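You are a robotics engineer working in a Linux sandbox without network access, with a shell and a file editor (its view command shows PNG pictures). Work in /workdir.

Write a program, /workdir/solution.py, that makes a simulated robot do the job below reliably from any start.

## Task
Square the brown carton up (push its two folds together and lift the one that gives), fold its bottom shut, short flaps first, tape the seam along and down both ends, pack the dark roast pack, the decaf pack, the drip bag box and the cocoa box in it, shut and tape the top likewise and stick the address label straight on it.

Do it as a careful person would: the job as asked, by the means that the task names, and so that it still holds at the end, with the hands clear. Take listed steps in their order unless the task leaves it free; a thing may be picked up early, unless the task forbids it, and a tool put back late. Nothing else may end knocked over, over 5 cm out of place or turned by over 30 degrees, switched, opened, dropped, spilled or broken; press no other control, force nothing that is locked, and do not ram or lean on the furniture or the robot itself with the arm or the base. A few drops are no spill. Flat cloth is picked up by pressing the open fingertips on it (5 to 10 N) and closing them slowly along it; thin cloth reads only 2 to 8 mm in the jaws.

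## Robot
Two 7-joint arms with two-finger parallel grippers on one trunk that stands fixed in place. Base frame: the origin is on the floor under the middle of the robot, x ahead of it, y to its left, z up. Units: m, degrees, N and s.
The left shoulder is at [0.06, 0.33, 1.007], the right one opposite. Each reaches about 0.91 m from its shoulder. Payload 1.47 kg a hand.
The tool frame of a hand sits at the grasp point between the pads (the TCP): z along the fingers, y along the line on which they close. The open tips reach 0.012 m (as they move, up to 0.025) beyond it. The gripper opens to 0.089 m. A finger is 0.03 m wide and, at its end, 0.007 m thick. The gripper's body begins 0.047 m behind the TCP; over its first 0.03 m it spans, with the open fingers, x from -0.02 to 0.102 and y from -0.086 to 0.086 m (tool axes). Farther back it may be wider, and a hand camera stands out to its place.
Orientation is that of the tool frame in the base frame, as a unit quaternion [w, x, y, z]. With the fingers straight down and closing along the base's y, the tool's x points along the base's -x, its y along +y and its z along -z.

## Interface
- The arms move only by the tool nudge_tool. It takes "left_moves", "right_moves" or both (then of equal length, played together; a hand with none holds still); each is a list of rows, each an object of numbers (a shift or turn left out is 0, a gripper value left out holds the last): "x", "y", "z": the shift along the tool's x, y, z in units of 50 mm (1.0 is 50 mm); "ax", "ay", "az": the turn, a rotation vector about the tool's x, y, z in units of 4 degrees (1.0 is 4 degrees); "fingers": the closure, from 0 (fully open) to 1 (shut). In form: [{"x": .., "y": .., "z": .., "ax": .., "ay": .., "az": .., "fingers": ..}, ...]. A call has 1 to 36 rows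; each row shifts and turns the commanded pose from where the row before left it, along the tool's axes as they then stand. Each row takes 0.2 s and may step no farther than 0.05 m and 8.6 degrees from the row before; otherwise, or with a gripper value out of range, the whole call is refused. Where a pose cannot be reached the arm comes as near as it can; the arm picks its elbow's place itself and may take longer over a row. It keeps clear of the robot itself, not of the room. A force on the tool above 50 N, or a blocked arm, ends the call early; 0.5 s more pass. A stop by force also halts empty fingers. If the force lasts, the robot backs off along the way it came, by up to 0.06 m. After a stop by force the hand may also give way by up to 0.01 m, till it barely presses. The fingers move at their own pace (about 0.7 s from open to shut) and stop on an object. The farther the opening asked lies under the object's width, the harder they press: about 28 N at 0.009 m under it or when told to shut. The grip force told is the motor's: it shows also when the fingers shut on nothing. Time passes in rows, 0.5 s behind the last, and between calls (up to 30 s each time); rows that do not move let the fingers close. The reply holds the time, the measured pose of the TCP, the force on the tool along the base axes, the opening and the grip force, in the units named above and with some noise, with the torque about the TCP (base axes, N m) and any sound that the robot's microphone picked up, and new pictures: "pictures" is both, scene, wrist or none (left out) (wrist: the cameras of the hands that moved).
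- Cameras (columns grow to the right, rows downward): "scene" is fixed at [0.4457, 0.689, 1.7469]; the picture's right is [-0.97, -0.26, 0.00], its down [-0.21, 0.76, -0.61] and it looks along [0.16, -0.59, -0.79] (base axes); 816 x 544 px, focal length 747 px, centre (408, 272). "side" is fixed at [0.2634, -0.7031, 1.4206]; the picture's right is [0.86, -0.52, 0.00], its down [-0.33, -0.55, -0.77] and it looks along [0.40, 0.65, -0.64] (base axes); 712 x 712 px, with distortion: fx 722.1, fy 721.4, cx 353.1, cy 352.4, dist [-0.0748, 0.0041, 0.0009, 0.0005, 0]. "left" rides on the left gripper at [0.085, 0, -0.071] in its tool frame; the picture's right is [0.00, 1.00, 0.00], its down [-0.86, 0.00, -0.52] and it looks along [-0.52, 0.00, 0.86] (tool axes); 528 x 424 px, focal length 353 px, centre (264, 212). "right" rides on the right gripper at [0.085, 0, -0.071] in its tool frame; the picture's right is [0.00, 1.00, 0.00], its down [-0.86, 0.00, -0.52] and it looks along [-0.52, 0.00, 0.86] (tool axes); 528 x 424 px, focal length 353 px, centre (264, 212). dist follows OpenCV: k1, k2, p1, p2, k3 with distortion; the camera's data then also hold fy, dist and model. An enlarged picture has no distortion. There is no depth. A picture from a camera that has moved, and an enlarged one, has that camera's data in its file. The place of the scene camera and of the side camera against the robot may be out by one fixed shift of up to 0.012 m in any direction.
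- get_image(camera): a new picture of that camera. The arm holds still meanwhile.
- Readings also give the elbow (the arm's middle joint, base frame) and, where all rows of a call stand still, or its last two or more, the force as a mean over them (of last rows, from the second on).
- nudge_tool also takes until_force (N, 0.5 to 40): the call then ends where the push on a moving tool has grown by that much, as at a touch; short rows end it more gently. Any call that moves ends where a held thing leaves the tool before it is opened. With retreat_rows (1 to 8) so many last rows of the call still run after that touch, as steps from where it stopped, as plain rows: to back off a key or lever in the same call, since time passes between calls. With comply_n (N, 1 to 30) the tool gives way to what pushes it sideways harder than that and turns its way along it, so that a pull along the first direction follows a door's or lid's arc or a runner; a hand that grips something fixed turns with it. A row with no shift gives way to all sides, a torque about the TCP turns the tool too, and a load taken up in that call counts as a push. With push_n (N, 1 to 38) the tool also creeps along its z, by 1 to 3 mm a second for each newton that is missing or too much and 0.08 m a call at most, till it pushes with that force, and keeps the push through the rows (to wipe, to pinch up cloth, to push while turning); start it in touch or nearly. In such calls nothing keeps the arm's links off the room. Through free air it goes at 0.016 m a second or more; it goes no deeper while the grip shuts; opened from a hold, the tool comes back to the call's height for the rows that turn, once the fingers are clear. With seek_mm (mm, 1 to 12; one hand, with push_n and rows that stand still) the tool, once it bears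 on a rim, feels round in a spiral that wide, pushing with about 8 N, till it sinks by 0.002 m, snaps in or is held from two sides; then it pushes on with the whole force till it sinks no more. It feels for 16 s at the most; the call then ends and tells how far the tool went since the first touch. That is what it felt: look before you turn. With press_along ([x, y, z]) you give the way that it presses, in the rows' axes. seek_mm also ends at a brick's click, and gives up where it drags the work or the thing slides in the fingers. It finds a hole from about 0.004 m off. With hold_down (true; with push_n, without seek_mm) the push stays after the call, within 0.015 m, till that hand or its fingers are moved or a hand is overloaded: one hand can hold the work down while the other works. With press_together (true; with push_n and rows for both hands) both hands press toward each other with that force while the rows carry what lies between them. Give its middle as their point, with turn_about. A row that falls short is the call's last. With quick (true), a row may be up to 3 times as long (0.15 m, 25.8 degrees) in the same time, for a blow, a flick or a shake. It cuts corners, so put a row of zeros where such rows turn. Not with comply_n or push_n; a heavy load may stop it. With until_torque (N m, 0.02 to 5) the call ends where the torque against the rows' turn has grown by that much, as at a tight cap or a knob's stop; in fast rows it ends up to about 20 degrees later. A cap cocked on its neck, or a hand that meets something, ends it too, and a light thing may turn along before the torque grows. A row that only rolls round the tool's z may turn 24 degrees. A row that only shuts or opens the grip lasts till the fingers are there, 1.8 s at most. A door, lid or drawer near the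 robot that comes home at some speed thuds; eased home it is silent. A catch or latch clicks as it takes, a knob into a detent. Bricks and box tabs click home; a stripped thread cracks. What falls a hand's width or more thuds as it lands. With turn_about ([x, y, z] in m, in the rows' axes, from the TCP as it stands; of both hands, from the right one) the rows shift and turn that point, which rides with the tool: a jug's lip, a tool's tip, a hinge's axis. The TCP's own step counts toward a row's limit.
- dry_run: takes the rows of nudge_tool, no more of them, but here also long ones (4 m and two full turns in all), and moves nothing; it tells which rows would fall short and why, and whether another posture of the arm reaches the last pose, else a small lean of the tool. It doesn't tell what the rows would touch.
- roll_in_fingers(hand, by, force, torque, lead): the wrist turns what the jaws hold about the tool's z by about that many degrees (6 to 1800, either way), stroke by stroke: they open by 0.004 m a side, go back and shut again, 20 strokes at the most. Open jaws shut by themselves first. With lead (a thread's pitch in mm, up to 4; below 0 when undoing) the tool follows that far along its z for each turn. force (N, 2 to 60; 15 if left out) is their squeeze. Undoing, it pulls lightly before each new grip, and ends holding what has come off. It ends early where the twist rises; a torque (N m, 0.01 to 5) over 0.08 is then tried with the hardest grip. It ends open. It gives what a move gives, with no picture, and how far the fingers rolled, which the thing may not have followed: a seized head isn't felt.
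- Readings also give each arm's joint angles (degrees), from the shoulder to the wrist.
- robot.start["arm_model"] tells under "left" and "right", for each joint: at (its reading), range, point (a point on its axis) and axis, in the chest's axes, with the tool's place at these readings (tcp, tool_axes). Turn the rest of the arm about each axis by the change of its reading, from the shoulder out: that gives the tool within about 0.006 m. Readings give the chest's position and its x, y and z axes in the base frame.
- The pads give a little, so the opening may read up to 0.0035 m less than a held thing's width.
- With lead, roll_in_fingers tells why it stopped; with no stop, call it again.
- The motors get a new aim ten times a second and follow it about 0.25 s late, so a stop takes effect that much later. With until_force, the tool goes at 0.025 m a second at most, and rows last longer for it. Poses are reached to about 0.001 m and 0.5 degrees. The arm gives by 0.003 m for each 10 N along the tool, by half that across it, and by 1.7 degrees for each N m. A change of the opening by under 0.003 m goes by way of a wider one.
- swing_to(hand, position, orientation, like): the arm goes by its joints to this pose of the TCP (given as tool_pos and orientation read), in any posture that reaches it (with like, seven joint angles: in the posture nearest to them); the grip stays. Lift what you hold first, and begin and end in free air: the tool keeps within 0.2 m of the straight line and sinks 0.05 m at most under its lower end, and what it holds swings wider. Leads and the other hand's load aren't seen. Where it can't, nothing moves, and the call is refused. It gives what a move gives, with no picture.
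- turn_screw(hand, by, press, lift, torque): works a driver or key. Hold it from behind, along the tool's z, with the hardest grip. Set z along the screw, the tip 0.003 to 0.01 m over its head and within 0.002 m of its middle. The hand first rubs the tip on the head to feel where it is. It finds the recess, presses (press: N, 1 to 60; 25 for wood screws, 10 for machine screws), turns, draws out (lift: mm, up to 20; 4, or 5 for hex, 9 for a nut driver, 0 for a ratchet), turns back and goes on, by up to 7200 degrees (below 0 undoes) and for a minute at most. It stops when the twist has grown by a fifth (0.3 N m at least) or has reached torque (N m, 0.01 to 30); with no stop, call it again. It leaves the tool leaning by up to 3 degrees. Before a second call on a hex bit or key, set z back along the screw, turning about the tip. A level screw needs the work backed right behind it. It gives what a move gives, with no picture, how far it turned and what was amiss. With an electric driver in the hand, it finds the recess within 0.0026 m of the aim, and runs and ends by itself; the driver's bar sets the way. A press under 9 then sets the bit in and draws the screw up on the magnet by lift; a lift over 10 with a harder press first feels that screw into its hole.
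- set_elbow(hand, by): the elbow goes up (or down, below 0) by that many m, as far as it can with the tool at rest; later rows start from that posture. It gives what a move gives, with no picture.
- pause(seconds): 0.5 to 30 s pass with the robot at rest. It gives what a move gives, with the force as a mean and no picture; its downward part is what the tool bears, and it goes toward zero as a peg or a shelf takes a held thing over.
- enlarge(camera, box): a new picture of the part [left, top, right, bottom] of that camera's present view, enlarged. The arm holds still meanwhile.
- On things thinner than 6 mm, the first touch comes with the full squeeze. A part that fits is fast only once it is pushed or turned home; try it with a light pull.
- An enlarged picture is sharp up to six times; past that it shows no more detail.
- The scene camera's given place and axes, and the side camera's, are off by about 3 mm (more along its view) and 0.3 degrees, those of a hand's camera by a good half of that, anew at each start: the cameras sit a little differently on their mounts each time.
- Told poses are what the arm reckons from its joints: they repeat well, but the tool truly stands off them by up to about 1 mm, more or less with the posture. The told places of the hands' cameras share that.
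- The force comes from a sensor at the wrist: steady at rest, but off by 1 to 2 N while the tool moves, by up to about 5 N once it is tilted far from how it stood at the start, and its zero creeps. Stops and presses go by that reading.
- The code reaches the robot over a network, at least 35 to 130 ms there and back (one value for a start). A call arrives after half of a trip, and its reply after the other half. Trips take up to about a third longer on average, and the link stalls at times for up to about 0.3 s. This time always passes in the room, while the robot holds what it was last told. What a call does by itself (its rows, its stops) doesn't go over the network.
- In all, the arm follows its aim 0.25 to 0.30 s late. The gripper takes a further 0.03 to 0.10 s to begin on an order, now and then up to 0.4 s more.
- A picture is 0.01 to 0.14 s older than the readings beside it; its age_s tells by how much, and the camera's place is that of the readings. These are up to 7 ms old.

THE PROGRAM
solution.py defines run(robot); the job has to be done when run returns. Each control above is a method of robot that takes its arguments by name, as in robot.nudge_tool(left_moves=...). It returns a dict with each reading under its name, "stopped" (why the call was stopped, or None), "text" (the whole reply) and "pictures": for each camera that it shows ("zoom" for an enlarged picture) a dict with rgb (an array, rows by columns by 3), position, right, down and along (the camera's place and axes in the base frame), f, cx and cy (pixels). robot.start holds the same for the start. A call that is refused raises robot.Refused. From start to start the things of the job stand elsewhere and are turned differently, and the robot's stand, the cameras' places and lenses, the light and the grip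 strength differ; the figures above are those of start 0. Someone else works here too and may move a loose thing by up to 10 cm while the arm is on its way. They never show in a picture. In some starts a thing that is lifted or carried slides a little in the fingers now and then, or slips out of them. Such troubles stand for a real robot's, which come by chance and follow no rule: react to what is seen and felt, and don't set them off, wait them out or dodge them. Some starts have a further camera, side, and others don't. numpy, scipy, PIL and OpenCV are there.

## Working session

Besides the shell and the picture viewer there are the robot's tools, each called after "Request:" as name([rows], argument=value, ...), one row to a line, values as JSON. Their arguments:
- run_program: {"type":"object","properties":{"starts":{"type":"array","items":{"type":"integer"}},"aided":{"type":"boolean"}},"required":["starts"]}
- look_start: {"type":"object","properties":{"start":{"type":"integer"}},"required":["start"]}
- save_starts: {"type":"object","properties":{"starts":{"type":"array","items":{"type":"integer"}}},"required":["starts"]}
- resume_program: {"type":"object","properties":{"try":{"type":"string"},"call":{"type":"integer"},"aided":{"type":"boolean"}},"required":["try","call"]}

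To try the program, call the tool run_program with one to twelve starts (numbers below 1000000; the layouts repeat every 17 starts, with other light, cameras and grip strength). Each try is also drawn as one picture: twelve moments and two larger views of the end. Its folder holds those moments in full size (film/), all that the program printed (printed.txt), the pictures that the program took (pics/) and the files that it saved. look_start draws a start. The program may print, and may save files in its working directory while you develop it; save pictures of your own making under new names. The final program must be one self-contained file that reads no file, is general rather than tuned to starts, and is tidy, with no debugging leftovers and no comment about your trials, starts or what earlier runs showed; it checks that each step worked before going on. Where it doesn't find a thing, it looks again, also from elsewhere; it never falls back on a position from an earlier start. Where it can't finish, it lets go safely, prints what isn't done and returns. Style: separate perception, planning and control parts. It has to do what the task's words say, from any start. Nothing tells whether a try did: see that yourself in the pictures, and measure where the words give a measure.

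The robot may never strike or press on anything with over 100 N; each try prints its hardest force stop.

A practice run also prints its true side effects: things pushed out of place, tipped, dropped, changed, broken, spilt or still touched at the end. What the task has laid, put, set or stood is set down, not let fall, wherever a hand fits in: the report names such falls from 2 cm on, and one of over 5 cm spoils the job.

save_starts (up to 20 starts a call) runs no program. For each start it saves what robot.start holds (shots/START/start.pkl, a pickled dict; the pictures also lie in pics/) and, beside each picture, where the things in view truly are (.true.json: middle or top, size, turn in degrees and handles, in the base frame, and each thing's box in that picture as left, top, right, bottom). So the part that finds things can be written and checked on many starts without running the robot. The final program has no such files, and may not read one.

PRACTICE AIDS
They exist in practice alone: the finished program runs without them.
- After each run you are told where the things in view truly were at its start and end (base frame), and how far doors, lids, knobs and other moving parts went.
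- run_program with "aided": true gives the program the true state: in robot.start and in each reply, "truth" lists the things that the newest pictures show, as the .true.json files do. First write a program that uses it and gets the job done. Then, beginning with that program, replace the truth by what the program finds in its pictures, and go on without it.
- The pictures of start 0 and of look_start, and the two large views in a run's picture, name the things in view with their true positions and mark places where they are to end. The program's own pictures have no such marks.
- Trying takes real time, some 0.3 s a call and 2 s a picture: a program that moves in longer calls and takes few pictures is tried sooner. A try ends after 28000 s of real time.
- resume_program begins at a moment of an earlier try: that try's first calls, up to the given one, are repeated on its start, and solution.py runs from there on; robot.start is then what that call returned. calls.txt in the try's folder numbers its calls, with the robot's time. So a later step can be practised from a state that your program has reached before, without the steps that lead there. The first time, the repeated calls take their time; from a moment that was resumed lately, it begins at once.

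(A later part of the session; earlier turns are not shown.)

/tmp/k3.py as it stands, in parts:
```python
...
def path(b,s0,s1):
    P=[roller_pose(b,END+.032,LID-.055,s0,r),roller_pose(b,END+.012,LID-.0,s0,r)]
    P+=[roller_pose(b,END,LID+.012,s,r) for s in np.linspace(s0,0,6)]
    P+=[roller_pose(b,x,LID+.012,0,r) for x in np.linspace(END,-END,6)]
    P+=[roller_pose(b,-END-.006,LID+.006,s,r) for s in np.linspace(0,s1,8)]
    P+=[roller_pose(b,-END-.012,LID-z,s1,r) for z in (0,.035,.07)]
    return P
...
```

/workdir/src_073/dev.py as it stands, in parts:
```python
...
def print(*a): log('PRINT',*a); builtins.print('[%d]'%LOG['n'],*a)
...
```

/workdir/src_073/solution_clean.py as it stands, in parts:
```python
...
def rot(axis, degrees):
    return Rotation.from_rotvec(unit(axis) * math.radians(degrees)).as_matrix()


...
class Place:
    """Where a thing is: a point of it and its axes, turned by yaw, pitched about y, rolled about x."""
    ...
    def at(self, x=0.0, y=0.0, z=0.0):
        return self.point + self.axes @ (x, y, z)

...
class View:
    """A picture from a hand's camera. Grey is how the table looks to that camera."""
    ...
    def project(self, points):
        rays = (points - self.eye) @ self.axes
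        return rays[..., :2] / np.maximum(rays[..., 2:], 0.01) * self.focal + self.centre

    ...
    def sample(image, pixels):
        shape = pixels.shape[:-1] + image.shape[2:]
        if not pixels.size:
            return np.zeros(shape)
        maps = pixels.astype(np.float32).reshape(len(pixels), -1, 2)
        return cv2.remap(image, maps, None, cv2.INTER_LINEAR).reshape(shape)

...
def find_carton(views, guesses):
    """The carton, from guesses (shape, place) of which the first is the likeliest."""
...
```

```bash
cd /workdir; sed -n 1640,1946p solution.py; sed -n 2110,2141p solution.py; cat src/dev.py
```

```text
class Placing(Carrying):
    """Brings a carton that has been pushed aside back to the work place."""

    def act(self):
        box, work = self.scene.box, self.scene.work
        pitch = -180 if box.shape.lower else 0
        there = Place(work.point * (1, 1, 0) + (box.point[2] + 0.012) * Z, work.yaw, pitch)
        self.carry(Place(box.point, box.yaw, pitch), [there], (0, -0.02))

    def done(self):
        scene = self.scene
        return is_near(scene.see_carton((scene.box.shape, scene.work), (scene.box.shape, scene.box)), scene.work, *WORK_PLAY)


class Folding(Step):
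    def __init__(self, scene, opening):
        super().__init__(scene, 'folding its %s shut' % opening.name)
        self.opening = opening

    def act(self):
        arms, box = self.arms, self.scene.box
        if box.shape is self.opening.open:
            self.fold_short_flaps()
        else:
            arms.go('right', beside_long_flap(box, 'right'), width=0)
            self.fold_long_flap('right')
        arms.go('left', beside_long_flap(box, 'left'), width=0)
        self.fold_long_flap('left')
        arms.wait(2)
        arms.go_both(*[{hand: long_flap_pose(box, hand, angle, gap) for hand in HANDS}
                       for angle, gap in [(angle, 0) for angle in sweep(96, 36, 12)] + [(25, 0.07)]])
        arms.home()

    def done(self):
        shapes = self.opening.folded, self.opening.half_folded, self.opening.open
        box = self.scene.see_carton(*[(shape, self.scene.box) for shape in shapes])
        return box.shape is self.opening.folded and min(box.flaps.values()) > 35

    def fold_short_flaps(self):
        """Crease both, then hold them down until the right long flap lies over them."""
        arms, box = self.arms, self.scene.box
        arms.go('right', (box.at(-0.05, -0.16, RIM + 0.06), short_flap_pose(box, -1, 0)[1]), width=0)
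        for end in (-1, 1):
            self.crease_short_flap(end)
        arms.go('right', beside_long_flap(box, 'right'))
        arms.go('left', shifted(short_flaps_hold(box, 0.12), 0.12 * Y), short_flaps_hold(box, 0.12), width=FULL_WIDTH)
        arms.go('left', *[short_flaps_hold(box, height) for height in sweep(0.12, -0.008, 0.013)])
        self.fold_long_flap('right')
        arms.go('left', short_flaps_hold(box, 0.03), short_flaps_hold(box, 0.07), short_flaps_hold(box, 0.125))

    def crease_short_flap(self, end):
        arms, box = self.arms, self.scene.box
        arms.go('right', short_flap_pose(box, end, 0, 0.035))
        arms.settle('right')
        arms.go('right', short_flap_pose(box, end, 0, 0.011))
        arms.go('right', short_flap_pose(box, end, 0), step=0.004)
        arms.go('right', *[short_flap_pose(box, end, angle) for angle in sweep(0, CREASE, 5)])
        arms.go('right', *[short_flap_pose(box, end, angle, 0.003 + (CREASE - angle) * 0.0002)
                           for angle in sweep(CREASE, 50, 10)], short_flap_pose(box, end, 45, 0.05))

    def fold_long_flap(self, hand):
        arms, box = self.arms, self.scene.box
        arms.go(hand, long_flap_pose(box, hand, 0, 0.008))
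        if not arms.go(hand, *[long_flap_pose(box, hand, angle, -0.003) for angle in (0, 8, 16, 24)], guard=14):
            arms.go(hand, long_flap_pose(box, hand, 0, 0.02))
            raise Trouble('a long flap is jammed')
        arms.go(hand, *[long_flap_pose(box, hand, angle, -0.003) for angle in sweep(24, 90, 7)],
                long_flap_pose(box, hand, 90, -0.012), step=0.012)


class Fetching(Step):
    """Sees that the gun lies on its side plate in its own lane, and brings it there if it has fallen."""

    TRIES, LOOK_FIRST = 6, True

    def __init__(self, scene):
        super().__init__(scene, 'fetching the tape gun')
        self.laying = None

    def act(self):
        arms, scene = self.arms, self.scene
        gun = scene.see_fallen_gun()
        obstacles = [carton_block(scene.box, LID + 0.05), *scene.goods.values()]
        grasp = find_handle_grasp(gun, obstacles)
        if grasp is not None:
            self.laying = Laying(gun, grasp, gun_lane(scene.gun_place))
            self.lift(grasp)
            self.put_back()
        elif slide := find_gun_slide(gun, obstacles):
            arms.slide('right', *slide)
        else:
            raise Trouble('it cannot be reached')

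    def done(self):
        return self.scene.gun_is_handy()

    def lift(self, grasp):
        arms, way_up = self.arms, lifting_clear('right', grasp, self.laying.above()[0][2])
        arms.go('right', *turning('right', arms.aim['right'], way_up[-1]), *way_up[:0:-1], width=FETCH_OPENING)
        arms.settle('right')
        if not arms.go('right', way_up[0], grasp, guard=10) or not 0.016 < arms.grip('right', 0) < 0.036:
            arms.grip('right', FETCH_OPENING)
            raise Trouble('the fingers have missed the handle')
        arms.carrying['right'] = True
        arms.go('right', *way_up, step=0.02)

    def put_back(self):
        arms, laying, box = self.arms, self.laying, self.scene.box
        with suppress(OutOfReach):
            if arms.aim['right'][0][1] > box.point[1] - 0.15:
                over = raised('right', arms.aim['right'], box.point[2] + RIM + laying.length)
                arms.go('right', over, raised('right', (laying.above()[0], over[1]), over[0][2]), step=0.02)
        with suppress(OutOfReach):
            arms.go('right', *turning('right', arms.aim['right'], laying.above()), step=0.02, turn=6)
        arms.go('right', laying.hanging(0.07), step=0.02, turn=6)
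        arms.go('right', laying.hanging(-0.03), guard=5)
        arms.go('right', *laying.arc(arms.aim['right']), guard=20)
        arms.release('right', FETCH_OPENING)
        self.scene.gun = laying.lane
        arms.shift('right', 0.01 * Z - 0.05 * laying.lane.x, step=0.012)
        arms.go('right', *lifting_clear('right', arms.aim['right']))
        arms.go('right', *turning('right', arms.aim['right'], ready_pose('right')))
        arms.home('right')


class GunStep(Step):
    """A step in which the right hand carries the tape gun."""

    def put_back(self):
        self.return_gun()

    def take_gun(self):
        arms, scene, gun = self.arms, self.scene, self.scene.gun
        arms.go('right', gun_grasp(gun, 0.15), gun_grasp(gun, 0.07), width=GUN_OPENING)
        arms.settle('right')
        near = find_gun([scene.view('right')], gun)
        if near is None or near.gap_to(gun) > 0.012:
            raise Trouble('the gun is no longer where it was')
        scene.gun_place = scene.gun_place or gun
        if not arms.go('right', gun_grasp(gun), guard=12) or not 0.017 < arms.grip('right', 0) < 0.027:
            arms.grip('right', GUN_OPENING)
            raise Trouble('the fingers have missed the handle')
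        arms.carrying['right'] = True
        arms.go('right', gun_grasp(gun, 0.02), gun_lifted(gun), step=0.02)

    def return_gun(self):
        arms, gun = self.arms, self.scene.gun_place
        if arms.aim['right'][0][2] > 1.05:
            arms.go('right', GUN_RETURN)
        arms.go('right', gun_lifted(gun), gun_grasp(gun, 0.14))
        arms.go('right', gun_grasp(gun, 0.02), gun_grasp(gun, -0.001), guard=20)
        arms.release('right', GUN_OPENING)
        arms.go('right', gun_grasp(gun, 0.06), gun_grasp(gun, 0.15))
        self.scene.gun = gun
        arms.home('right')


class Tidying(GunStep):
    """Sees that the gun lies where it belongs, and carries it there if it does not."""

    NEEDED, LOOK_FIRST = False, True

    def act(self):
        Fetching(self.scene).carry_out()
        self.take_gun()
        self.return_gun()

    def done(self):
        scene = self.scene
        if scene.gun_is_handy() and is_near(scene.gun, scene.gun_place, 0.03, 18):
            scene.gun_place = None
        self.arms.home()
        return scene.gun_place is None


class Taping(GunStep):
    TRIES = 5

    def __init__(self, scene, opening):
        super().__init__(scene, 'taping its ' + opening.name)
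        self.opening, self.track = opening, None

    def act(self):
        Fetching(self.scene).carry_out()
        if not is_near(self.scene.box, self.scene.work, *WORK_PLAY):
            self.arms.home()
            Placing(self.scene, 'moving the carton back').carry_out()
        self.take_gun()
        self.straighten_gun()
        self.lay_tape()
        self.return_gun()

    def done(self):
        scene, self.track = self.scene, None
        box = scene.see_carton((self.opening.shut, scene.box), (self.opening.folded, scene.box))
        if box.shape is self.opening.folded or tape_on_seam(box, scene.views[0]) < CLEAR_TAPE:
            return False
        near, far = scene.views_from(tape_views(box))
        self.arms.home()
        return tape_on_leg(box, near, -1) > CLEAR_TAPE and tape_on_leg(box, far, 1) > FAINT_TAPE

    def put_back(self):
        self.arms.home('left')
        if self.track is not None:
            self.leave_track()
        self.return_gun()

    def straighten_gun(self):
        """The gun's weight turns it in the fingers; turn it back against the left fingertips."""
        arms = self.arms
        arms.go('right', GUN_WAYPOINT, GUN_HANGING)
        arms.home('left')
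        arms.go('left', shifted(GUN_STOP, 0.12 * Y), GUN_STOP, width=0)
        arms.settle()
        for _ in range(6):
            gap = (arms.pose('left')[0] - GUN_STOP[0] + STRAIGHT.point - arms.pose('right')[0]) @ STRAIGHT.x
            if gap < 0.001:
                break
            if not arms.shift('right', gap * STRAIGHT.x, guard=14):
                arms.shift('right', -0.05 * STRAIGHT.x)
                raise Trouble('the gun does not straighten')
        arms.shift('right', -0.05 * STRAIGHT.x)
        arms.go('left', shifted(GUN_STOP, 0.12 * Y))

    def confirm_carton(self):
        """Look again with the free hand; the earlier look with both stands unless it has moved."""
        scene, box = self.scene, self.scene.box
        if scene.see_carton((box.shape, box), hands=('left',)).gap_to(box) < 0.015:
            scene.box = box
        if not is_near(scene.box, scene.work, *WORK_PLAY):
            raise Trouble('the carton has been pushed aside')
        return scene.box

    def roll(self, normal, depth, poses, free, wanted):
        """Lead the roller over a face through poses (functions of the depth), keeping its push."""
        for pose in poses:
            self.arms.go('right', pose(depth), step=0.01)
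            force = self.arms.force('right') - free
            depth += float(np.clip((wanted - force @ normal) / STIFFNESS, -0.003, 0.003))
            if force @ np.cross(self.track.box.y, normal) > 6:
                self.arms.shift('right', 0.02 * normal)
                raise Trouble('the gun does not roll')
        return depth

    def lay_tape(self):
        arms, box = self.arms, self.confirm_carton()
        self.track = track = Track(box)
        arms.go_both({'left': (ready_pose('left')[0] + 0.04 * Z, seam_hold(box, 0)[1]), 'right': track.above()},
                     widths={'left': SEAM_HOLD_WIDTH})
        free_top = arms.force('right')
        arms.go('right', (arms.aim['right'][0], track.end_wall(END_LEG, 0)[1]))
        free_end = arms.force('right')
        arms.go('right', track.above(), track.before())
        arms.swing('right', track.before(), ELBOW_OUT_POSTURE)
        arms.set_elbow('right', box.point[2] + 0.24)
        arms.go('right', track.start_wall(START_LEG, -0.025))
        arms.go('left', seam_hold(box, 0.10), seam_hold(box, 0.07))
        arms.settle()
        arms.go('left', seam_hold(box, -0.0145), step=0.015)
        self.tape_start_wall()
        self.tape_end_wall(self.tape_seam(free_top), free_end)
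        arms.go('left', flank_hold(box, 0.0), flank_hold(box, 0.03), step=0.012)
        arms.home('left')
        self.leave_track()

    def tape_start_wall(self):
        arms, track, normal = self.arms, self.track, self.track.box.x
        free, arms.sounds = arms.force('right'), ''
        depth, push = arms.feel('right', lambda d: track.start_wall(START_LEG, d), normal, -0.013, 0.024, 1.5)
        track.lengthen(push / STIFFNESS - depth)
        depth = self.roll(normal, 0.005, [partial(track.start_wall, down) for down in (START_LEG, 0.03, 0.008)], free, 5.5)
        if 'rip' not in arms.sounds:
            arms.shift('right', 0.02 * normal)
            raise Trouble('the tape does not stick')
        arms.go('right', *track.first_corner(depth, 0.0025))

    def tape_seam(self, free):
        """Once the tape holds the flaps, the left hand makes way; gives the roller's depth."""
        arms, track, box = self.arms, self.track, self.track.box
        depth = self.roll(Z, 0.005, [partial(track.top, x) for x in (0.082, 0.075)], free, 8)
        arms.go('left', seam_hold(box, 0.0), seam_hold(box, 0.025), step=0.012)
        arms.go('left', flank_hold(box, 0.03), flank_hold(box, 0.004), width=0)
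        arms.go('left', flank_hold(box, -0.0125), step=0.006)
        return self.roll(Z, depth, [partial(track.top, x) for x in (0.02, -0.045, 0.012 - END)], free, 8)

    def tape_end_wall(self, top_depth, free):
        """At the leg's foot the gun tips forward until its blade cuts the tape."""
        arms, track = self.arms, self.track
        arms.go('right', *track.second_corner(top_depth - 0.001, 0.003))
        leg = [partial(track.end_wall, down) for down in (0.006, 0.010, 0.016, 0.030, END_LEG)]
        depth = self.roll(-track.box.x, 0.004, leg, free, 5.5)
        arms.sounds = ''
        for swing in (-50, -44, -38, -32):
            arms.go('right', track.end_wall(END_LEG, depth - 0.0028, swing), step=0.02)
            if 'snap' in arms.sounds:
                break
        arms.go('right', track.end_wall(END_LEG, -0.03, swing), track.after())

    def leave_track(self):
        track, self.track = self.track, None
        for pose in (track.above(), track.before()):
            with suppress(OutOfReach):
                self.arms.go('right', pose)
        self.arms.set_elbow('right', 1.3)




def job_steps(scene):
    return [Survey(scene, 'finding the things'),
            Squaring(scene),
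            StandingUp(scene, 'standing it bottom-up'),
            Folding(scene, BOTTOM),
            Taping(scene, BOTTOM),
            Tidying(scene, 'putting the tape gun back'),
            TurningOver(scene, 'turning it over'),
            *[Packing(scene, name) for name in GOODS],
            Folding(scene, TOP),
            Taping(scene, TOP),
            Tidying(scene, 'putting the tape gun back again'),
            Labelling(scene, 'sticking the label on')]


def run(robot):
    steps, undone = job_steps(Scene(Arms(robot))), []
    while steps:
        step = steps.pop(0)
        try:
            step.carry_out()
        except GivenUp as reason:
            print('Given up: %s.' % reason)
            undone.append(step)
            if not step.let_go() or step.NEEDED:
                break
    if undone:
        print('Not done: %s.' % '; '.join(step.text for step in undone + steps))
    else:
        print('The carton is packed, taped and labelled.')


# ---- development overlay
import time,builtins,pickle,traceback
_LOGF=open('log.txt','w')
def log(*a): builtins.print(*a,file=_LOGF,flush=True)
def print(*a): log('PRINT',*a); builtins.print('[%d]'%LOG['n'],*a)
np.set_printoptions(precision=4, suppress=True, linewidth=200)
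def fm(v,n): return '['+' '.join('%.*f'%(n,x) for x in v)+']'
T={}; LOG={'t0':time.time(),'n':0}
WATCH=list(GOODS)+['red tape gun','address label']
def _note(r):
    for t in r.get('truth',[]) or []:
        n=t['name'].replace('brown carton ',''); old=T.get(n); T[n]=dict(t,clock=LOG['n'])
        if old and n in WATCH and np.linalg.norm(np.subtract(t['centre'],old['centre']))>0.002:
            log('      MOVED',n,fm(np.array(old['centre'])*1000,0),'->',fm(np.array(t['centre'])*1000,0),'yaw %.0f tilt %.0f'%(t['yaw'],t['tilt']),'since',old['clock'])
def cstate():
    if 'brown carton' not in T: return ''
    c=T['brown carton']
    return 'C%s y%.0f t%.0f '%(fm(np.array(c['centre'])*1000,0),c['yaw'],c['tilt'])+' '.join('%s=%.0f'%(''.join(w[0] for w in n.replace('back','k').split()[:2]),t['now']) for n,t in sorted(T.items()) if 'now' in t and n not in('left wall','back wall') and abs(t['now'])>2)
_call0=Arms._call
def _call(s,control,**a):
    r=_call0(s,control,**a); LOG['n']+=1; LOG['clock']=r['clock']
    hs=[h for h in HANDS if h+'_moves' in a or a.get('hand')==h]
    odd=' '.join('%s'%str(r[k])[:110] for k in r if 'reach' in k or k in('heard','stopped') and r[k])
    log('%d t%.1f/%.0f '%(LOG['n'],r['clock'],time.time()-LOG['t0'])+' | '.join('%s%s F%s w%.0f q%s'%(h[0],fm(s.pose(h)[0]*1000,0),fm(s.force(h),1),s.width(h)*1000,fm(r[h+'_joint angles'],0)) for h in hs),('!! '+odd) if odd else '')
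    _note(r); c=cstate()
    if c!=LOG.get('c'): log('      ',c); LOG['c']=c
    return r
Arms._call=_call
def _pic(s,camera):
    r=s.robot.get_image(camera=camera); LOG['n']+=1; log(LOG['n'],'t%.1f/%.0f'%(s.readings['clock'],time.time()-LOG['t0']),'pic',camera,LOG.get('tag')); _note(r); log('      ',cstate()); p=r['pictures'][camera]
    pickle.dump(dict(p,rgb=cv2.imencode('.png',np.ascontiguousarray(p['rgb']))[1],tag=LOG.get('tag'),camera=camera,truth=r.get('truth'),T=dict(T),clock=s.readings['clock'],width=s.readings.get(camera+'_width'),pose=s.pose(camera) if camera in HANDS else None),open('d_%03d_%s.pkl'%(LOG['n'],camera),'wb'))
    return p
Arms.picture=_pic
def _n(s,t,h='right'):
    a=s.arms; p,R=a.pose(h); q,Q=a.aim[h]
    log('      #',t,'dev',fm(Q.T@(p-q)*1000,1),fm(np.degrees(Rotation.from_matrix(Q.T@R).as_rotvec()),1),'tq',fm(R.T@a.readings[h+'_wrist_torque'],2),'el',fm(a.readings[h+'_elbow'],2))
Step.note=_n
def fresh(n,k=4): return n in T and T[n]['clock']>=LOG['n']-k
def true_carton(guess,shape):
    c=T['brown carton']; ang=[T[n]['now'] if n!='back wall' else 180-T[n]['now'] for n in('left wall','right wall','back wall') if fresh(n)]
    skew=(ang[0]-90) if ang else 0
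    if shape is TUBE:
        yaw=wrap(c['yaw']+90,180); b=Place(np.array(c['centre'])-0.0968*heading(yaw+90),yaw,-90); b.point[2]=TABLE+END; b.skew=skew; return b
    yaw=WORK_YAW+wrap(c['yaw']-WORK_YAW,180); p=Place(c['centre'],yaw)
    if fresh('back wall'): m=(np.array(c['centre'])+np.array(T['back wall']['centre']))/2
    else: m=min((p.at(0,s*0.0968,0) for s in(-1,1)),key=lambda q:np.linalg.norm((q-guess.point)[:2]))
    m[2]=shape.middle; b=Place(m,yaw); b.skew=skew; return b
_find_carton=find_carton; _best_fit=best_fit
def best_fit(fits,least):
    fits=list(fits); LOG['sup']=max([f[1] for f in fits],default=0); return _best_fit(fits,least)
def shape_name(shape): return 'TUBE' if shape is TUBE else next(o.name+'.'+n for o in(BOTTOM,TOP) for n,v in vars(o).items() if v is shape)
def find_carton(views,guesses):
    b=_find_carton(views,guesses)
    if b is None: print('   NO FIT',shape_name(guesses[0][0]),'sup %.2f'%LOG['sup']); return b
    if 'brown carton' not in T:
        log('   fit',shape_name(b.shape),fm(b.point*1000,0),'%.1f skew %.1f'%(b.yaw,b.skew),fm(b.flaps.values(),0),'sup %.2f'%LOG['sup']); return b
    t=true_carton(b,b.shape); e=t.axes.T@(b.point-t.point)*1000; ey=wrap(b.yaw-t.yaw,180)
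    log('   fit err',shape_name(b.shape),fm(e,1),'%.1f'%ey,'skew %.1f/%.1f'%(b.skew,t.skew),fm(b.flaps.values(),0),'sup %.2f'%LOG['sup'])
    if np.linalg.norm(e)>6 or abs(ey)>3: print('   BAD FIT',shape_name(b.shape),fm(e,1),'%.1f'%ey,'sup %.2f'%LOG['sup'])
    return b
def _tagged(name,tag):
    f=getattr(Scene,name)
    def g(s,*a,**k):
        old=LOG.get('tag'); LOG['tag']=tag(*a); log('   >',LOG['tag'])
        try: r=f(s,*a,**k)
        finally: LOG['tag']=old
        if isinstance(r,Place): log('   <',fm(r.point*1000,0),'%.1f'%r.yaw,'skew %.1f'%getattr(r,'skew',0),'z',fm(r.z,2),'sup %.2f'%LOG.get('sup',0))
        return r
    setattr(Scene,name,g)
_tagged('see_good',lambda n:'good '+n); _tagged('gun_is_handy',lambda:'gun'); _tagged('see_fallen_gun',lambda:'fallen'); _tagged('see_label',lambda:'label'); _tagged('see_flat',lambda:'flat'); _tagged('see_carton',lambda *g:'carton '+shape_name(g[0][0]))
_carry0=Step.carry_out
def _carry(s):
    LOG['tag']=s.text; log('=== STEP',s.text,'call',LOG['n']); d0=s.done
    def done():
        r=d0(); log('   done?',r)
        if not r and not s.LOOK_FIRST: print('   not done:',s.text)
        return r
    s.done=done
    return _carry0(s)
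Step.carry_out=_carry
_let_go0=Step.let_go
def _let_go(s):
    s.arms.picture('scene'); return _let_go0(s)
Step.let_go=_let_go
_run0=run
def whole(robot):
    _note(robot.start); _run0(robot); print('t%.0f wall %.0f'%(LOG.get('clock',0),time.time()-LOG['t0']))
```

```bash
cd /workdir; cat dev/l.sh; ls runs | grep -c . ; for d in runs/06[4-9]_* runs/07[0-2]_*; do if [ -f $d/log.txt ]; then n=$(grep -c "snap" $d/log.txt); t=$(grep -c "STEP taping" $d/log.txt); r=$(grep -c "rip" $d/log.txt); [ $t -gt 0 ] && echo "$d tapings $t snaps $n"; fi; done; cat runs/073_start128/pics/200_left.json | head -30
```

```text
#!/bin/bash
# l.sh run_start from to [width] [keepq]: log lines between calls
f=$(ls /workdir/runs/$1*/log.txt)
awk -v a=$2 -v b=$3 '/^[0-9]+ /{n=$1} n>=a&&n<=b' $f | if [ -z "$5" ]; then sed 's/ q\[[^]]*\]//g'; else cat; fi | sed -e 's/ el \[.*//; s/ dev \[[^]]*\] \[[^]]*\]//; s/; the commanded pose.*//; s/ \(t[0-9]*\)\.[0-9]\/[0-9]*//; s/  */ /g' | awk '/^ ?C\[/{if($0==p)next;p=$0} {print}' | cut -c1-${4:-150}
175
runs/064_start51 tapings 2 snaps 2
runs/064_start52 tapings 1 snaps 1
runs/064_start55 tapings 2 snaps 2
runs/064_start57 tapings 2 snaps 2
runs/064_start60 tapings 2 snaps 2
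runs/064_start61 tapings 1 snaps 1
runs/064_start62 tapings 2 snaps 2
runs/064_start63 tapings 1 snaps 1
runs/064_start65 tapings 2 snaps 2
runs/064_start66 tapings 1 snaps 1
runs/064_start67 tapings 1 snaps 0
runs/065_start69 tapings 2 snaps 1
runs/065_start70 tapings 2 snaps 2
runs/065_start73 tapings 2 snaps 3
runs/065_start75 tapings 2 snaps 2
runs/065_start76 tapings 2 snaps 2
runs/065_start78 tapings 2 snaps 2
runs/065_start80 tapings 2 snaps 2
runs/065_start81 tapings 2 snaps 2
runs/065_start83 tapings 2 snaps 2
runs/065_start84 tapings 2 snaps 2
runs/067_start100 tapings 2 snaps 2
runs/067_start103 tapings 2 snaps 2
runs/067_start105 tapings 2 snaps 3
runs/067_start109 tapings 2 snaps 2
runs/067_start111 tapings 2 snaps 2
runs/069_start18 tapings 1 snaps 0
runs/069_start19 tapings 1 snaps 0
runs/069_start20 tapings 1 snaps 0
runs/069_start21 tapings 2 snaps 3
runs/069_start22 tapings 1 snaps 0
runs/069_start23 tapings 1 snaps 0
runs/069_start24 tapings 2 snaps 1
runs/069_start25 tapings 2 snaps 3
runs/071_start28 tapings 2 snaps 4
runs/071_start29 tapings 1 snaps 1
runs/071_start30 tapings 1 snaps 0
runs/071_start31 tapings 2 snaps 4
runs/071_start32 tapings 2 snaps 1
runs/071_start33 tapings 1 snaps 0
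runs/072_start34 tapings 1 snaps 1
runs/072_start35 tapings 1 snaps 1
runs/072_start38 tapings 1 snaps 1
runs/072_start40 tapings 1 snaps 1
runs/072_start42 tapings 1 snaps 1
{"position": [0.4111, 0.2017, 1.3005], "right": [-0.7643, -0.6448, -0.0022], "down": [-0.5804, 0.6895, -0.4332], "along": [0.2809, -0.3298, -0.9013], "f": 352.8, "cx": 264.0, "cy": 212.0, "age_s": 0.043}
```

```bash
cd /workdir; grep -n "#N" src/*.py | cut -c1-160; sed -n 596,640p solution.py; sed -n 797,812p solution.py; sed -n 60,140p runs/073_start128/calls.txt | tr '\n' ';'
```

```text
src/e_job.py:231:        #N self.note('squeeze %.1f' % (arms.squeeze(hinge.y) - free))
src/e_job.py:235:        #N self.note('squeeze2 %.1f' % (arms.squeeze(hinge.y) - free))
src/e_job.py:516:        #N self.note('tape %.2f %.2f %.2f' % (tape_on_seam(box, near), tape_on_leg(box, near, -1), tape_on_leg(box, far, 1)))
src/e_job.py:558:            #N self.note('push %.1f drag %.1f depth %.1f' % (force @ normal, force @ np.cross(self.track.box.y, normal), depth * 1000))
src/e_job.py:590:        #N self.note('early %.1f' % ((push / STIFFNESS - depth) * 1000))
src/e_job.py:617:        #N self.note('cut at %d' % swing)
src/e_job.py:757:        #N label is None or self.note('label %.1f %.1f %.1f' % (*(spot.axes.T @ (label.point - spot.point))[:2] * 1000, wrap(label.yaw - spot.y
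    return [raised(hand, (point, leaning(camera=camera)), point[2]), end]


def ready_pose(hand):
    return np.array([0.45, 0.30 * SIDE[hand], 1.08]), leaning(180, 20)


def viewing(eye, target, up=Z):
    """The pose that puts a hand's camera at eye, looking at target."""
    along, down = frame(np.subtract(target, eye), -up).T[[2, 0]]
    axes = Rotation.from_matrix(np.column_stack([np.cross(down, along), down, along]) @ CAMERA_AXES.T).as_matrix()
    return eye - axes @ CAMERA_POINT, axes


def table_view(hand, aside=0.25):
    """A hand's camera high over its half of the table; the fingers hide only the table's edge."""
    return viewing(np.array([0.44, aside * SIDE[hand], 1.29]), (0.60, aside * SIDE[hand], TABLE), X)


def table_views(*hands, asides=(0.25, 0.45, 0.12)):
    return [{hand: table_view(hand, aside) for hand in hands} for aside in asides]


def close_view(hand, point):
    """A hand's camera nearly over a point, higher than the carton."""
    outward = unit((point - SHOULDERS[hand]) * (1, 1, 0))
    back = max(0.03, np.linalg.norm((point - SHOULDERS[hand])[:2]) - 0.62)
    eye = (point - back * outward) * (1, 1, 0) + 1.15 * Z
    return viewing(eye, point - 0.02 * outward, outward)


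def tape_views(box):
    """Each hand's camera looks at one end wall."""
    return {'left': viewing(box.at(-0.30, 0.06, 0.30), box.at(-0.13, 0, 0)),
            'right': viewing(box.at(0.22, -0.22, 0.30), box.at(0.11, 0, 0))}


def carton_view(hand, point):
    """A hand's camera looks down at the carton from its own side, over the fingers."""
    eye = np.array([0.41, point[1] + 0.24 * SIDE[hand], point[2] + 0.41])
    return viewing(eye, point + (eye - point) * (0.3, 0.3, 0) - 0.04 * Z, point - eye + Z)


def touching(point, normal, axes):
    """Shut fingertips, centred over point, just touch the face that has this outward normal."""


def seam_hold(box, height):
    """The half-open left hand astride the seam, on the half that the gun comes to last."""
    axes = leaning(box.yaw + 180, 25, box.yaw)
    return box.at(-0.05, 0, LID + height + 0.016 * sin(25)) - axes[:, 2] * tip_length(SEAM_HOLD_WIDTH), axes


def flank_hold(box, height):
    """The shut left hand on the left long flap, clear of the gun's track."""
    return touching(box.at(-0.03, 0.072, LID + height), Z, flap_hand(box, 'left'))


# The tape gun

GUN_OPENING = 0.055
60 122.9 s nudge_tool;61 124.3 s nudge_tool;62 125.8 s nudge_tool;63 130.6 s nudge_tool;64 133.0 s nudge_tool;65 133.1 s get_image;66 133.1 s get_image;67 135.8 s nudge_tool;68 137.6 s nudge_tool;69 139.3 s nudge_tool;70 140.4 s pause;71 141.2 s nudge_tool;72 142.3 s nudge_tool;73 146.9 s nudge_tool;74 148.9 s nudge_tool;75 150.3 s nudge_tool;76 151.4 s pause;77 152.3 s nudge_tool;78 153.5 s nudge_tool;79 158.1 s nudge_tool;80 160.1 s nudge_tool;81 162.1 s nudge_tool;82 164.8 s nudge_tool;83 167.4 s nudge_tool;84 168.6 s nudge_tool;85 170.9 s nudge_tool;86 173.7 s nudge_tool;87 175.3 s nudge_tool;88 177.6 s nudge_tool;89 178.8 s nudge_tool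;90 181.2 s nudge_tool;91 183.9 s nudge_tool;92 186.5 s pause;93 188.7 s nudge_tool;94 191.0 s nudge_tool;95 192.3 s swing_to;96 193.8 s swing_to;97 196.0 s nudge_tool;98 196.0 s get_image;99 196.1 s get_image;100 198.8 s nudge_tool;101 201.3 s nudge_tool;102 201.4 s get_image;103 203.6 s nudge_tool;104 204.7 s pause;105 204.7 s get_image;106 208.9 s nudge_tool;107 210.1 s nudge_tool;108 213.1 s nudge_tool;109 217.7 s nudge_tool;110 218.4 s nudge_tool;111 222.3 s nudge_tool;112 223.3 s pause;113 230.0 s nudge_tool;114 231.0 s nudge_tool;115 232.9 s nudge_tool;116 236.7 s nudge_tool;117 236.7 s get_image;118 239.0 s nudge_tool;119 240.3 s swing_to;120 242.9 s nudge_tool;121 245.5 s nudge_tool;122 249.2 s nudge_tool;123 250.8 s swing_to;124 252.4 s set_elbow;125 254.3 s nudge_tool;126 257.1 s nudge_tool;127 258.1 s pause;128 259.9 s nudge_tool;129 261.9 s nudge_tool;130 262.6 s nudge_tool;131 263.6 s nudge_tool;132 264.4 s nudge_tool;133 265.1 s nudge_tool;134 266.1 s nudge_tool;135 267.3 s nudge_tool;136 269.7 s nudge_tool;137 271.7 s nudge_tool;138 272.5 s nudge_tool;139 273.8 s nudge_tool;140 275.0 s nudge_tool;
```

```bash
cd /workdir; for r in 065_start73 067_start105 069_start21 069_start25 071_start28 071_start31; do echo "== $r"; grep -n "snap" runs/$r/log.txt | sed 's/ q\[[^]]*\]//g' | cut -c1-170; done; echo; n=$(grep "snap" runs/065_start73/log.txt | head -3 | cut -d' ' -f1 | tr '\n' ' '); echo $n
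```

```text
== 065_start73
274:143 t282.5/454 r[449 89 1071] F[-1.2 1.5 -6.7] w22 !! snap
716:391 t730.9/1158 r[426 110 954] F[-0.6 0.8 -6.2] w23 !! snap, rip, snap, rip
719:392 t732.8/1162 r[478 63 1090] F[1.0 -0.1 -6.1] w22 !! snap
== 067_start105
300:157 t306.6/628 r[471 100 1069] F[-1.8 2.6 -5.7] w22 !! snap
818:443 t828.9/1763 r[433 118 951] F[-1.6 1.6 -5.7] w22 !! snap, rip, snap, rip
821:444 t831.6/1773 r[485 71 1086] F[-0.5 -0.2 -4.6] w22 !! snap
== 069_start21
939:539 t898.6/1409 r[452 99 1067] F[-3.9 2.0 -3.6] w23 !! snap
1543:873 t1529.1/2215 r[428 115 952] F[-2.6 0.9 -4.2] w22 !! snap, rip
1546:874 t1531.0/2219 r[477 72 1089] F[-0.9 -0.3 -3.0] w22 !! snap
== 069_start25
613:340 t694.0/1118 r[463 92 1069] F[0.0 3.0 -1.2] w22 !! snap
1483:823 t1609.0/2244 r[428 99 973] F[0.3 2.9 -1.9] w22 !! snap
1636:900 t1757.0/2513 r[440 111 976] F[0.3 3.1 -0.6] w22 !! snap
== 071_start28
305:163 t309.9/528 r[453 94 1066] F[-2.9 4.8 -3.6] w22 !! snap
315:168 t319.6/546 r[830 -232 1161] F[0.0 1.3 0.5] w54 !! rip, snap, thud
1049:587 t1108.8/1717 r[430 117 951] F[-0.5 2.4 -3.7] w23 !! snap, rip
1052:588 t1110.8/1723 r[480 71 1087] F[0.6 1.4 -3.7] w22 !! snap
== 071_start31
548:316 t632.8/875 r[676 -100 1248] F[-1.2 -3.4 -2.4] w22 !! snap
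693:384 t765.3/1086 r[453 90 1070] F[-4.3 -1.3 -0.9] w22 !! snap
1221:676 t1339.7/2035 r[454 86 974] F[-4.7 -1.0 -3.4] w22 !! snap
1230:681 t1350.7/2059 r[751 -177 1113] F[-1.5 -4.1 1.2] w54 !! rip, snap, thud

143 391 392
```

```bash
cd /workdir; dev/l.sh 065_start73 366 393 170; echo; dev/l.sh 065_start73 118 144 170
```

```text
366 r[846 -263 865] F[1.2 -0.4 -6.0] w22 
 MOVED red tape gun [835 -246 829] -> [826 -238 829] yaw 138 tilt 91 since 365
367 r[843 -261 865] F[1.3 -0.4 -6.0] w22 
 MOVED red tape gun [826 -238 829] -> [824 -236 829] yaw 138 tilt 91 since 366
368 r[841 -258 866] F[1.3 -0.3 -6.0] w22 
 MOVED red tape gun [824 -236 829] -> [821 -233 829] yaw 138 tilt 91 since 367
369 r[839 -257 865] F[1.6 -0.3 -6.3] w22 
370 r[837 -254 865] F[1.1 -0.6 -6.1] w22 
 MOVED red tape gun [820 -232 828] -> [817 -229 828] yaw 138 tilt 91 since 369
371 r[835 -254 865] F[3.1 -1.7 -5.7] w22 !! rip
 MOVED red tape gun [817 -229 828] -> [815 -229 829] yaw 138 tilt 91 since 370
 # early 0.1 tq [-0.30 0.04 -0.29]
372 r[834 -254 866] F[5.2 -3.8 -5.8] w22 
 # push 5.4 drag -0.4 depth 5.1 tq [-0.36 0.00 -0.39]
373 r[834 -255 883] F[4.7 -3.4 -6.7] w22 !! rip
 MOVED red tape gun [815 -229 829] -> [815 -229 846] yaw 138 tilt 91 since 372
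 # push 4.8 drag 0.5 depth 5.7 tq [-0.34 0.01 -0.56]
374 r[834 -254 905] F[5.1 -4.3 -6.5] w22 !! rip
 MOVED red tape gun [815 -229 846] -> [815 -229 868] yaw 138 tilt 91 since 373
 # push 5.6 drag 0.3 depth 5.6 tq [-0.37 0.09 -0.57]
375 r[740 -170 1043] F[2.6 -1.3 -2.4] w22 !! rip
 MOVED red tape gun [815 -229 868] -> [750 -171 996] yaw 137 tilt 90 since 374
376 r[694 -129 1052] F[1.9 -1.3 3.5] w22 !! rip
 MOVED red tape gun [750 -171 996] -> [711 -135 1007] yaw 122 tilt 90 since 375
 # push 9.7 drag 1.5 depth 3.5 tq [-0.17 -0.17 0.20]
377 r[689 -124 1052] F[1.3 -1.0 0.9] w22 
 MOVED red tape gun [711 -135 1007] -> [705 -131 1007] yaw 133 tilt 90 since 376
 # push 7.1 drag 0.8 depth 4.3 tq [-0.15 -0.19 0.19]
378 l[569 -9 884] F[-0.7 -0.2 0.5] w66 !! stopped in row 5 (left hand): the held thing left the tool
379 l[567 -10 903] F[-0.7 0.1 0.5] w66 | r[689 -124 1053] F[0.8 0.2 1.0] w22 
 MOVED red tape gun [705 -130 1006] -> [707 -131 1008] yaw 3 tilt 90 since 378
380 l[636 43 879] F[-1.0 0.9 -0.1] w0 
381 l[637 43 876] F[-9.7 6.0 19.5] w0 
 C[674 28 797] y-42 t90 kb=90 kt=90 fb=90 ft=90 lb=90 lt=90 rb=90 rt=90 rw=89
382 r[648 -89 1054] F[1.9 -1.3 3.8] w22 !! rip
 MOVED red tape gun [706 -131 1008] -> [666 -96 1008] yaw -23 tilt 90 since 381
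 # push 10.0 drag 1.5 depth 2.6 tq [-0.17 -0.28 0.17]
383 r[600 -45 1053] F[1.8 -1.1 3.0] w22 !! rip, rip
 MOVED red tape gun [666 -96 1008] -> [617 -52 1008] yaw -28 tilt 90 since 382
 # push 9.2 drag 1.3 depth 1.5 tq [-0.17 -0.21 0.20]
384 r[558 -8 1053] F[2.0 -0.8 2.3] w22 !! rip
 MOVED red tape gun [617 -52 1008] -> [575 -15 1008] yaw -20 tilt 90 since 383
 # push 8.5 drag 1.2 depth 1.1 tq [-0.19 -0.28 0.23]
385 r[426 109 992] F[-1.3 1.5 -5.9] w23 !! rip
 MOVED red tape gun [575 -15 1008] -> [464 84 974] yaw -42 tilt 90 since 384
 C[675 27 797] y-41 t90 kb=90 kt=90 fb=90 ft=90 lb=90 lt=90 rb=90 rt=90 rw=89
386 r[416 119 975] F[-1.8 2.1 -5.5] w23 
 MOVED red tape gun [464 84 974] -> [455 92 962] yaw -42 tilt 90 since 385
 # push 3.3 drag 0.7 depth 5.9 tq [0.08 -0.32 0.77]
387 r[406 127 956] F[-3.1 3.5 -5.6] w23 !! rip
 MOVED red tape gun [455 92 962] -> [445 100 948] yaw -42 tilt 90 since 386
 # push 5.2 drag 0.6 depth 6.1 tq [0.11 -0.32 0.93]
388 r[393 139 924] F[-5.1 4.0 -5.2] w23 
 MOVED red tape gun [445 100 948] -> [432 111 924] yaw -42 tilt 90 since 387
 C[676 26 797] y-41 t90 kb=90 kt=90 fb=90 ft=90 lb=90 lt=90 rb=90 rt=90 rw=89
 # push 7.1 drag 1.0 depth 4.7 tq [0.14 -0.26 0.89]
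389 r[392 140 909] F[-3.5 3.5 -5.3] w23 !! rip
 MOVED red tape gun [432 111 924] -> [432 112 910] yaw -42 tilt 90 since 388
 # push 5.5 drag 0.9 depth 4.7 tq [0.18 -0.30 0.75]
390 r[392 139 897] F[-3.1 3.4 -5.8] w23 
 MOVED red tape gun [432 112 910] -> [432 111 898] yaw -42 tilt 90 since 389
 # push 5.2 drag 0.4 depth 5.0 tq [0.20 -0.36 0.75]
391 r[426 110 954] F[-0.6 0.8 -6.2] w23 !! snap, rip, snap, rip
 MOVED red tape gun [432 111 898] -> [463 83 937] yaw -42 tilt 90 since 390
 # cut at -50 tq [0.10 -0.32 0.56]
392 r[478 63 1090] F[1.0 -0.1 -6.1] w22 !! snap
 MOVED red tape gun [463 83 937] -> [501 50 1049] yaw -45 tilt 90 since 391
393 l[636 42 905] F[-0.8 0.7 0.1] w0 

118 r[849 -252 959] F[1.2 -0.3 -6.1] w22 
 MOVED red tape gun [830 -228 921] -> [828 -226 922] yaw 138 tilt 90 since 117
119 r[847 -250 959] F[1.5 -0.4 -6.3] w22 
 MOVED red tape gun [828 -226 922] -> [825 -224 921] yaw 138 tilt 90 since 118
120 r[845 -249 959] F[1.6 -0.1 -5.9] w22 
121 r[843 -248 959] F[2.9 -1.3 -6.0] w22 
 MOVED red tape gun [824 -223 922] -> [822 -222 921] yaw 138 tilt 90 since 120
 # early 2.9 tq [-0.30 0.01 -0.32]
122 r[842 -248 960] F[5.5 -3.3 -6.5] w22 !! rip
 MOVED red tape gun [822 -222 921] -> [821 -222 923] yaw 138 tilt 91 since 121
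 # push 5.4 drag 0.0 depth 5.1 tq [-0.34 -0.09 -0.52]
123 r[841 -248 978] F[4.8 -3.7 -6.4] w22 
 MOVED red tape gun [821 -222 923] -> [820 -223 940] yaw 138 tilt 91 since 122
 # push 5.2 drag -0.1 depth 5.3 tq [-0.31 -0.02 -0.54]
124 r[841 -248 1001] F[4.9 -3.8 -6.7] w22 !! rip
 MOVED red tape gun [820 -223 940] -> [820 -223 963] yaw 138 tilt 91 since 123
 # push 5.3 drag 0.2 depth 5.5 tq [-0.33 -0.06 -0.57]
125 r[744 -163 1140] F[1.6 -0.7 -4.6] w22 
 MOVED red tape gun [820 -223 963] -> [755 -164 1090] yaw 133 tilt 91 since 124
126 r[697 -124 1148] F[1.6 -0.6 1.6] w22 !! rip
 MOVED red tape gun [755 -164 1090] -> [714 -130 1101] yaw 99 tilt 91 since 125
 # push 7.8 drag -0.7 depth 5.2 tq [-0.13 -0.18 0.20]
127 r[692 -120 1148] F[2.1 -1.1 1.6] w22 !! rip
 MOVED red tape gun [714 -130 1101] -> [709 -126 1101] yaw 99 tilt 91 since 126
 # push 7.8 drag 0.0 depth 5.3 tq [-0.21 -0.25 0.21]
128 l[569 -6 976] F[-0.6 0.4 1.2] w66 !! stopped in row 4 (left hand): the held thing left the tool
129 l[569 -7 996] F[-0.5 0.0 0.2] w66 | r[692 -118 1149] F[1.0 0.4 2.4] w22 
130 l[636 47 973] F[-0.4 0.5 0.0] w0 
131 l[636 47 970] F[-7.1 4.6 20.3] w0 
132 r[650 -83 1149] F[2.1 -0.7 3.2] w22 !! rip
 MOVED red tape gun [709 -125 1102] -> [667 -90 1102] yaw 52 tilt 91 since 131
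 C[678 29 891] y140 t90 kb=90 fb=90 lb=90 rb=90 rw=89
 # push 9.4 drag -0.2 depth 4.1 tq [-0.20 -0.18 0.24]
133 r[600 -41 1149] F[2.2 -1.0 3.4] w22 !! rip, rip
 MOVED red tape gun [667 -90 1102] -> [618 -48 1102] yaw 60 tilt 91 since 132
 C[678 30 891] y140 t90 kb=90 fb=90 ft=2 lb=90 rb=90 rw=89
 # push 9.6 drag 0.1 depth 2.7 tq [-0.21 -0.25 0.24]
134 r[557 -4 1149] F[1.9 -0.7 1.7] w22 !! rip
 MOVED red tape gun [618 -48 1102] -> [575 -11 1102] yaw 58 tilt 91 since 133
 # push 7.9 drag -0.4 depth 2.8 tq [-0.16 -0.31 0.21]
135 r[424 111 1087] F[0.5 0.4 -6.4] w22 
 MOVED red tape gun [575 -11 1102] -> [463 84 1069] yaw -41 tilt 91 since 134
 C[679 29 891] y140 t90 kb=90 fb=90 ft=2 lb=90 rb=90 rw=89
136 r[412 120 1071] F[-1.0 2.0 -5.8] w22 
 MOVED red tape gun [463 84 1069] -> [452 93 1058] yaw -41 tilt 91 since 135
 # push 3.2 drag 0.4 depth 6.0 tq [0.15 -0.25 0.66]
137 r[403 129 1050] F[-2.7 2.8 -6.3] w22 !! rip
 MOVED red tape gun [452 93 1058] -> [444 101 1043] yaw -41 tilt 91 since 136
 C[680 28 891] y140 t90 kb=90 fb=90 ft=2 lb=90 rb=90 rw=89
 # push 5.0 drag -0.1 depth 6.4 tq [0.21 -0.20 0.89]
138 r[390 140 1018] F[-2.8 2.7 -5.3] w22 !! rip
 MOVED red tape gun [444 101 1043] -> [431 111 1019] yaw -41 tilt 91 since 137
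 # push 5.0 drag 0.9 depth 6.9 tq [0.18 -0.15 0.68]
139 r[390 139 1004] F[-3.4 3.5 -5.5] w22 
 MOVED red tape gun [431 111 1019] -> [431 111 1005] yaw -41 tilt 91 since 138
 C[681 28 891] y140 t90 kb=90 fb=90 ft=2 lb=90 rb=90 rw=89
 # push 6.0 drag 0.7 depth 6.4 tq [0.20 -0.21 0.77]
140 r[390 140 992] F[-2.2 2.8 -5.8] w22 !! rip
 MOVED red tape gun [431 111 1005] -> [432 111 992] yaw -41 tilt 91 since 139
 # push 4.6 drag 0.4 depth 7.2 tq [0.17 -0.27 0.73]
141 r[425 109 1049] F[-0.6 1.0 -6.5] w22 
 MOVED red tape gun [432 111 992] -> [464 83 1032] yaw -41 tilt 90 since 140
142 r[437 99 1061] F[-0.6 0.8 -6.5] w22 
 MOVED red tape gun [464 83 1032] -> [474 74 1039] yaw -41 tilt 90 since 141
143 r[449 89 1071] F[-1.2 1.5 -6.7] w22 !! snap
 MOVED red tape gun [474 74 1039] -> [485 66 1044] yaw -41 tilt 90 since 142
 # cut at -38 tq [0.05 -0.43 0.64]
144 r[478 65 1186] F[1.0 -0.2 -5.7] w22 
 MOVED red tape gun [485 66 1044] -> [501 52 1143] yaw -41 tilt 90 since 143
```

```bash
cd /workdir; cat > dev/seams.py <<'E'
import glob, json, sys, os, pickle, cv2, numpy as np
sys.path.insert(0,'/workdir/src_073')
import solution_clean as S
def load(p,grey=None):
    j=json.load(open(p[:-4]+'.json')); j['rgb']=cv2.imread(p)[...,::-1]
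    return j
ref=np.array(json.load(open('runs/073_start128/pics/205_right.json'))['along'])
out=pickle.load(open('dev/seams.pkl','rb')) if os.path.exists('dev/seams.pkl') else {}
for d in sorted(glob.glob('runs/06[4-9]_*')+glob.glob('runs/0[7-9]*')):
    ps=[p for p in sorted(glob.glob(d+'/pics/*.png'),key=lambda p:int(p.split('/')[-1].split('_')[0])) if p.endswith(('left.png','right.png'))]
    for i,p in enumerate(ps):
        if not p.endswith('right.png') or i<6 or p in out: continue
        j=json.load(open(p[:-4]+'.json'))
        if np.dot(j['along'],ref)>0.995 and abs(j['position'][1]+0.35)<0.08 and ps[i-1].endswith('left.png'):
            op=S.BOTTOM if j['position'][2]>1.145 else S.TOP
            greys={}
            for q in ps:
                h='left' if 'left' in q else 'right'
                if not q.split('/')[-1].startswith('000') and h not in greys: greys[h]=S.View(load(q),S.FULL_WIDTH).grey
            four=ps[i-3:i+1]
            vs=[S.View(load(q),S.FULL_WIDTH,greys['left' if 'left' in q else 'right']) for q in four]
            near=S.Place(np.array(j['position'])-S.rot(S.Z,-42)@(0.22,-0.22,0.30),-42)
            box=S.find_carton(vs[:2],[(op.shut,near)])
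            if box is None: print('nofit',p); continue
            out[p]=(op.name,four,greys,box.point,box.yaw)
pickle.dump(out,open('dev/seams.pkl','wb')); print(len(out))
E
time python3 dev/seams.py
```

```text
104
real	0m39.846s
user	0m27.880s
sys	0m1.123s
```

```bash
cd /workdir; cat > dev/seams2.py <<'E'
import glob, json, sys, os, pickle, cv2, numpy as np
sys.path.insert(0,'/workdir/src_073')
import solution_clean as S
def load(p):
    j=json.load(open(p[:-4]+'.json')); j['rgb']=cv2.imread(p)[...,::-1]
    return j
out=pickle.load(open('dev/seams.pkl','rb'))
keys=[k for k in out if len(sys.argv)<2 or any(a in k for a in sys.argv[1:])]
ims=[]
for p in keys:
    name,four,greys,pt,yaw=out[p]; box=S.Place(pt,yaw)
    vs=[S.View(load(q),S.FULL_WIDTH,greys['left' if 'left' in q else 'right']) for q in four]
    ys=np.arange(-0.04,0.04,0.001)
    def strip(v,pts): return v.sample(v.rgb,v.project(pts))
    top=np.array([[box.at(x,y,S.LID) for x in np.arange(-S.END,S.END,0.001)] for y in ys])
    near=np.array([[box.at(-S.END,y,S.LID-d) for d in np.arange(0.06,0,-0.001)] for y in ys])
    far=np.array([[box.at(S.END,y,S.LID-d) for d in np.arange(0,0.06,0.001)] for y in ys])
    parts=[strip(vs[2],near),strip(vs[1],top),strip(vs[3],far)]
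    im=np.hstack([np.clip(a/np.median(a)*120,0,255) for a in parts]).astype(np.uint8)[...,::-1].copy()
    im=cv2.resize(im,(350,64),interpolation=cv2.INTER_AREA)
    cv2.putText(im,p.split('/')[1].replace('start','')+' '+name[0],(62,11),0,0.4,(255,255,255),1); im[:,-2:]=0; im[-1]=0; ims.append(im)
while len(ims)%5: ims.append(ims[0]*0)
cv2.imwrite('v/seams.png',np.vstack([np.hstack(ims[i:i+5]) for i in range(0,len(ims),5)]))
E
time python3 dev/seams2.py
```

```text
real	0m13.577s
user	0m13.495s
sys	0m0.291s
```

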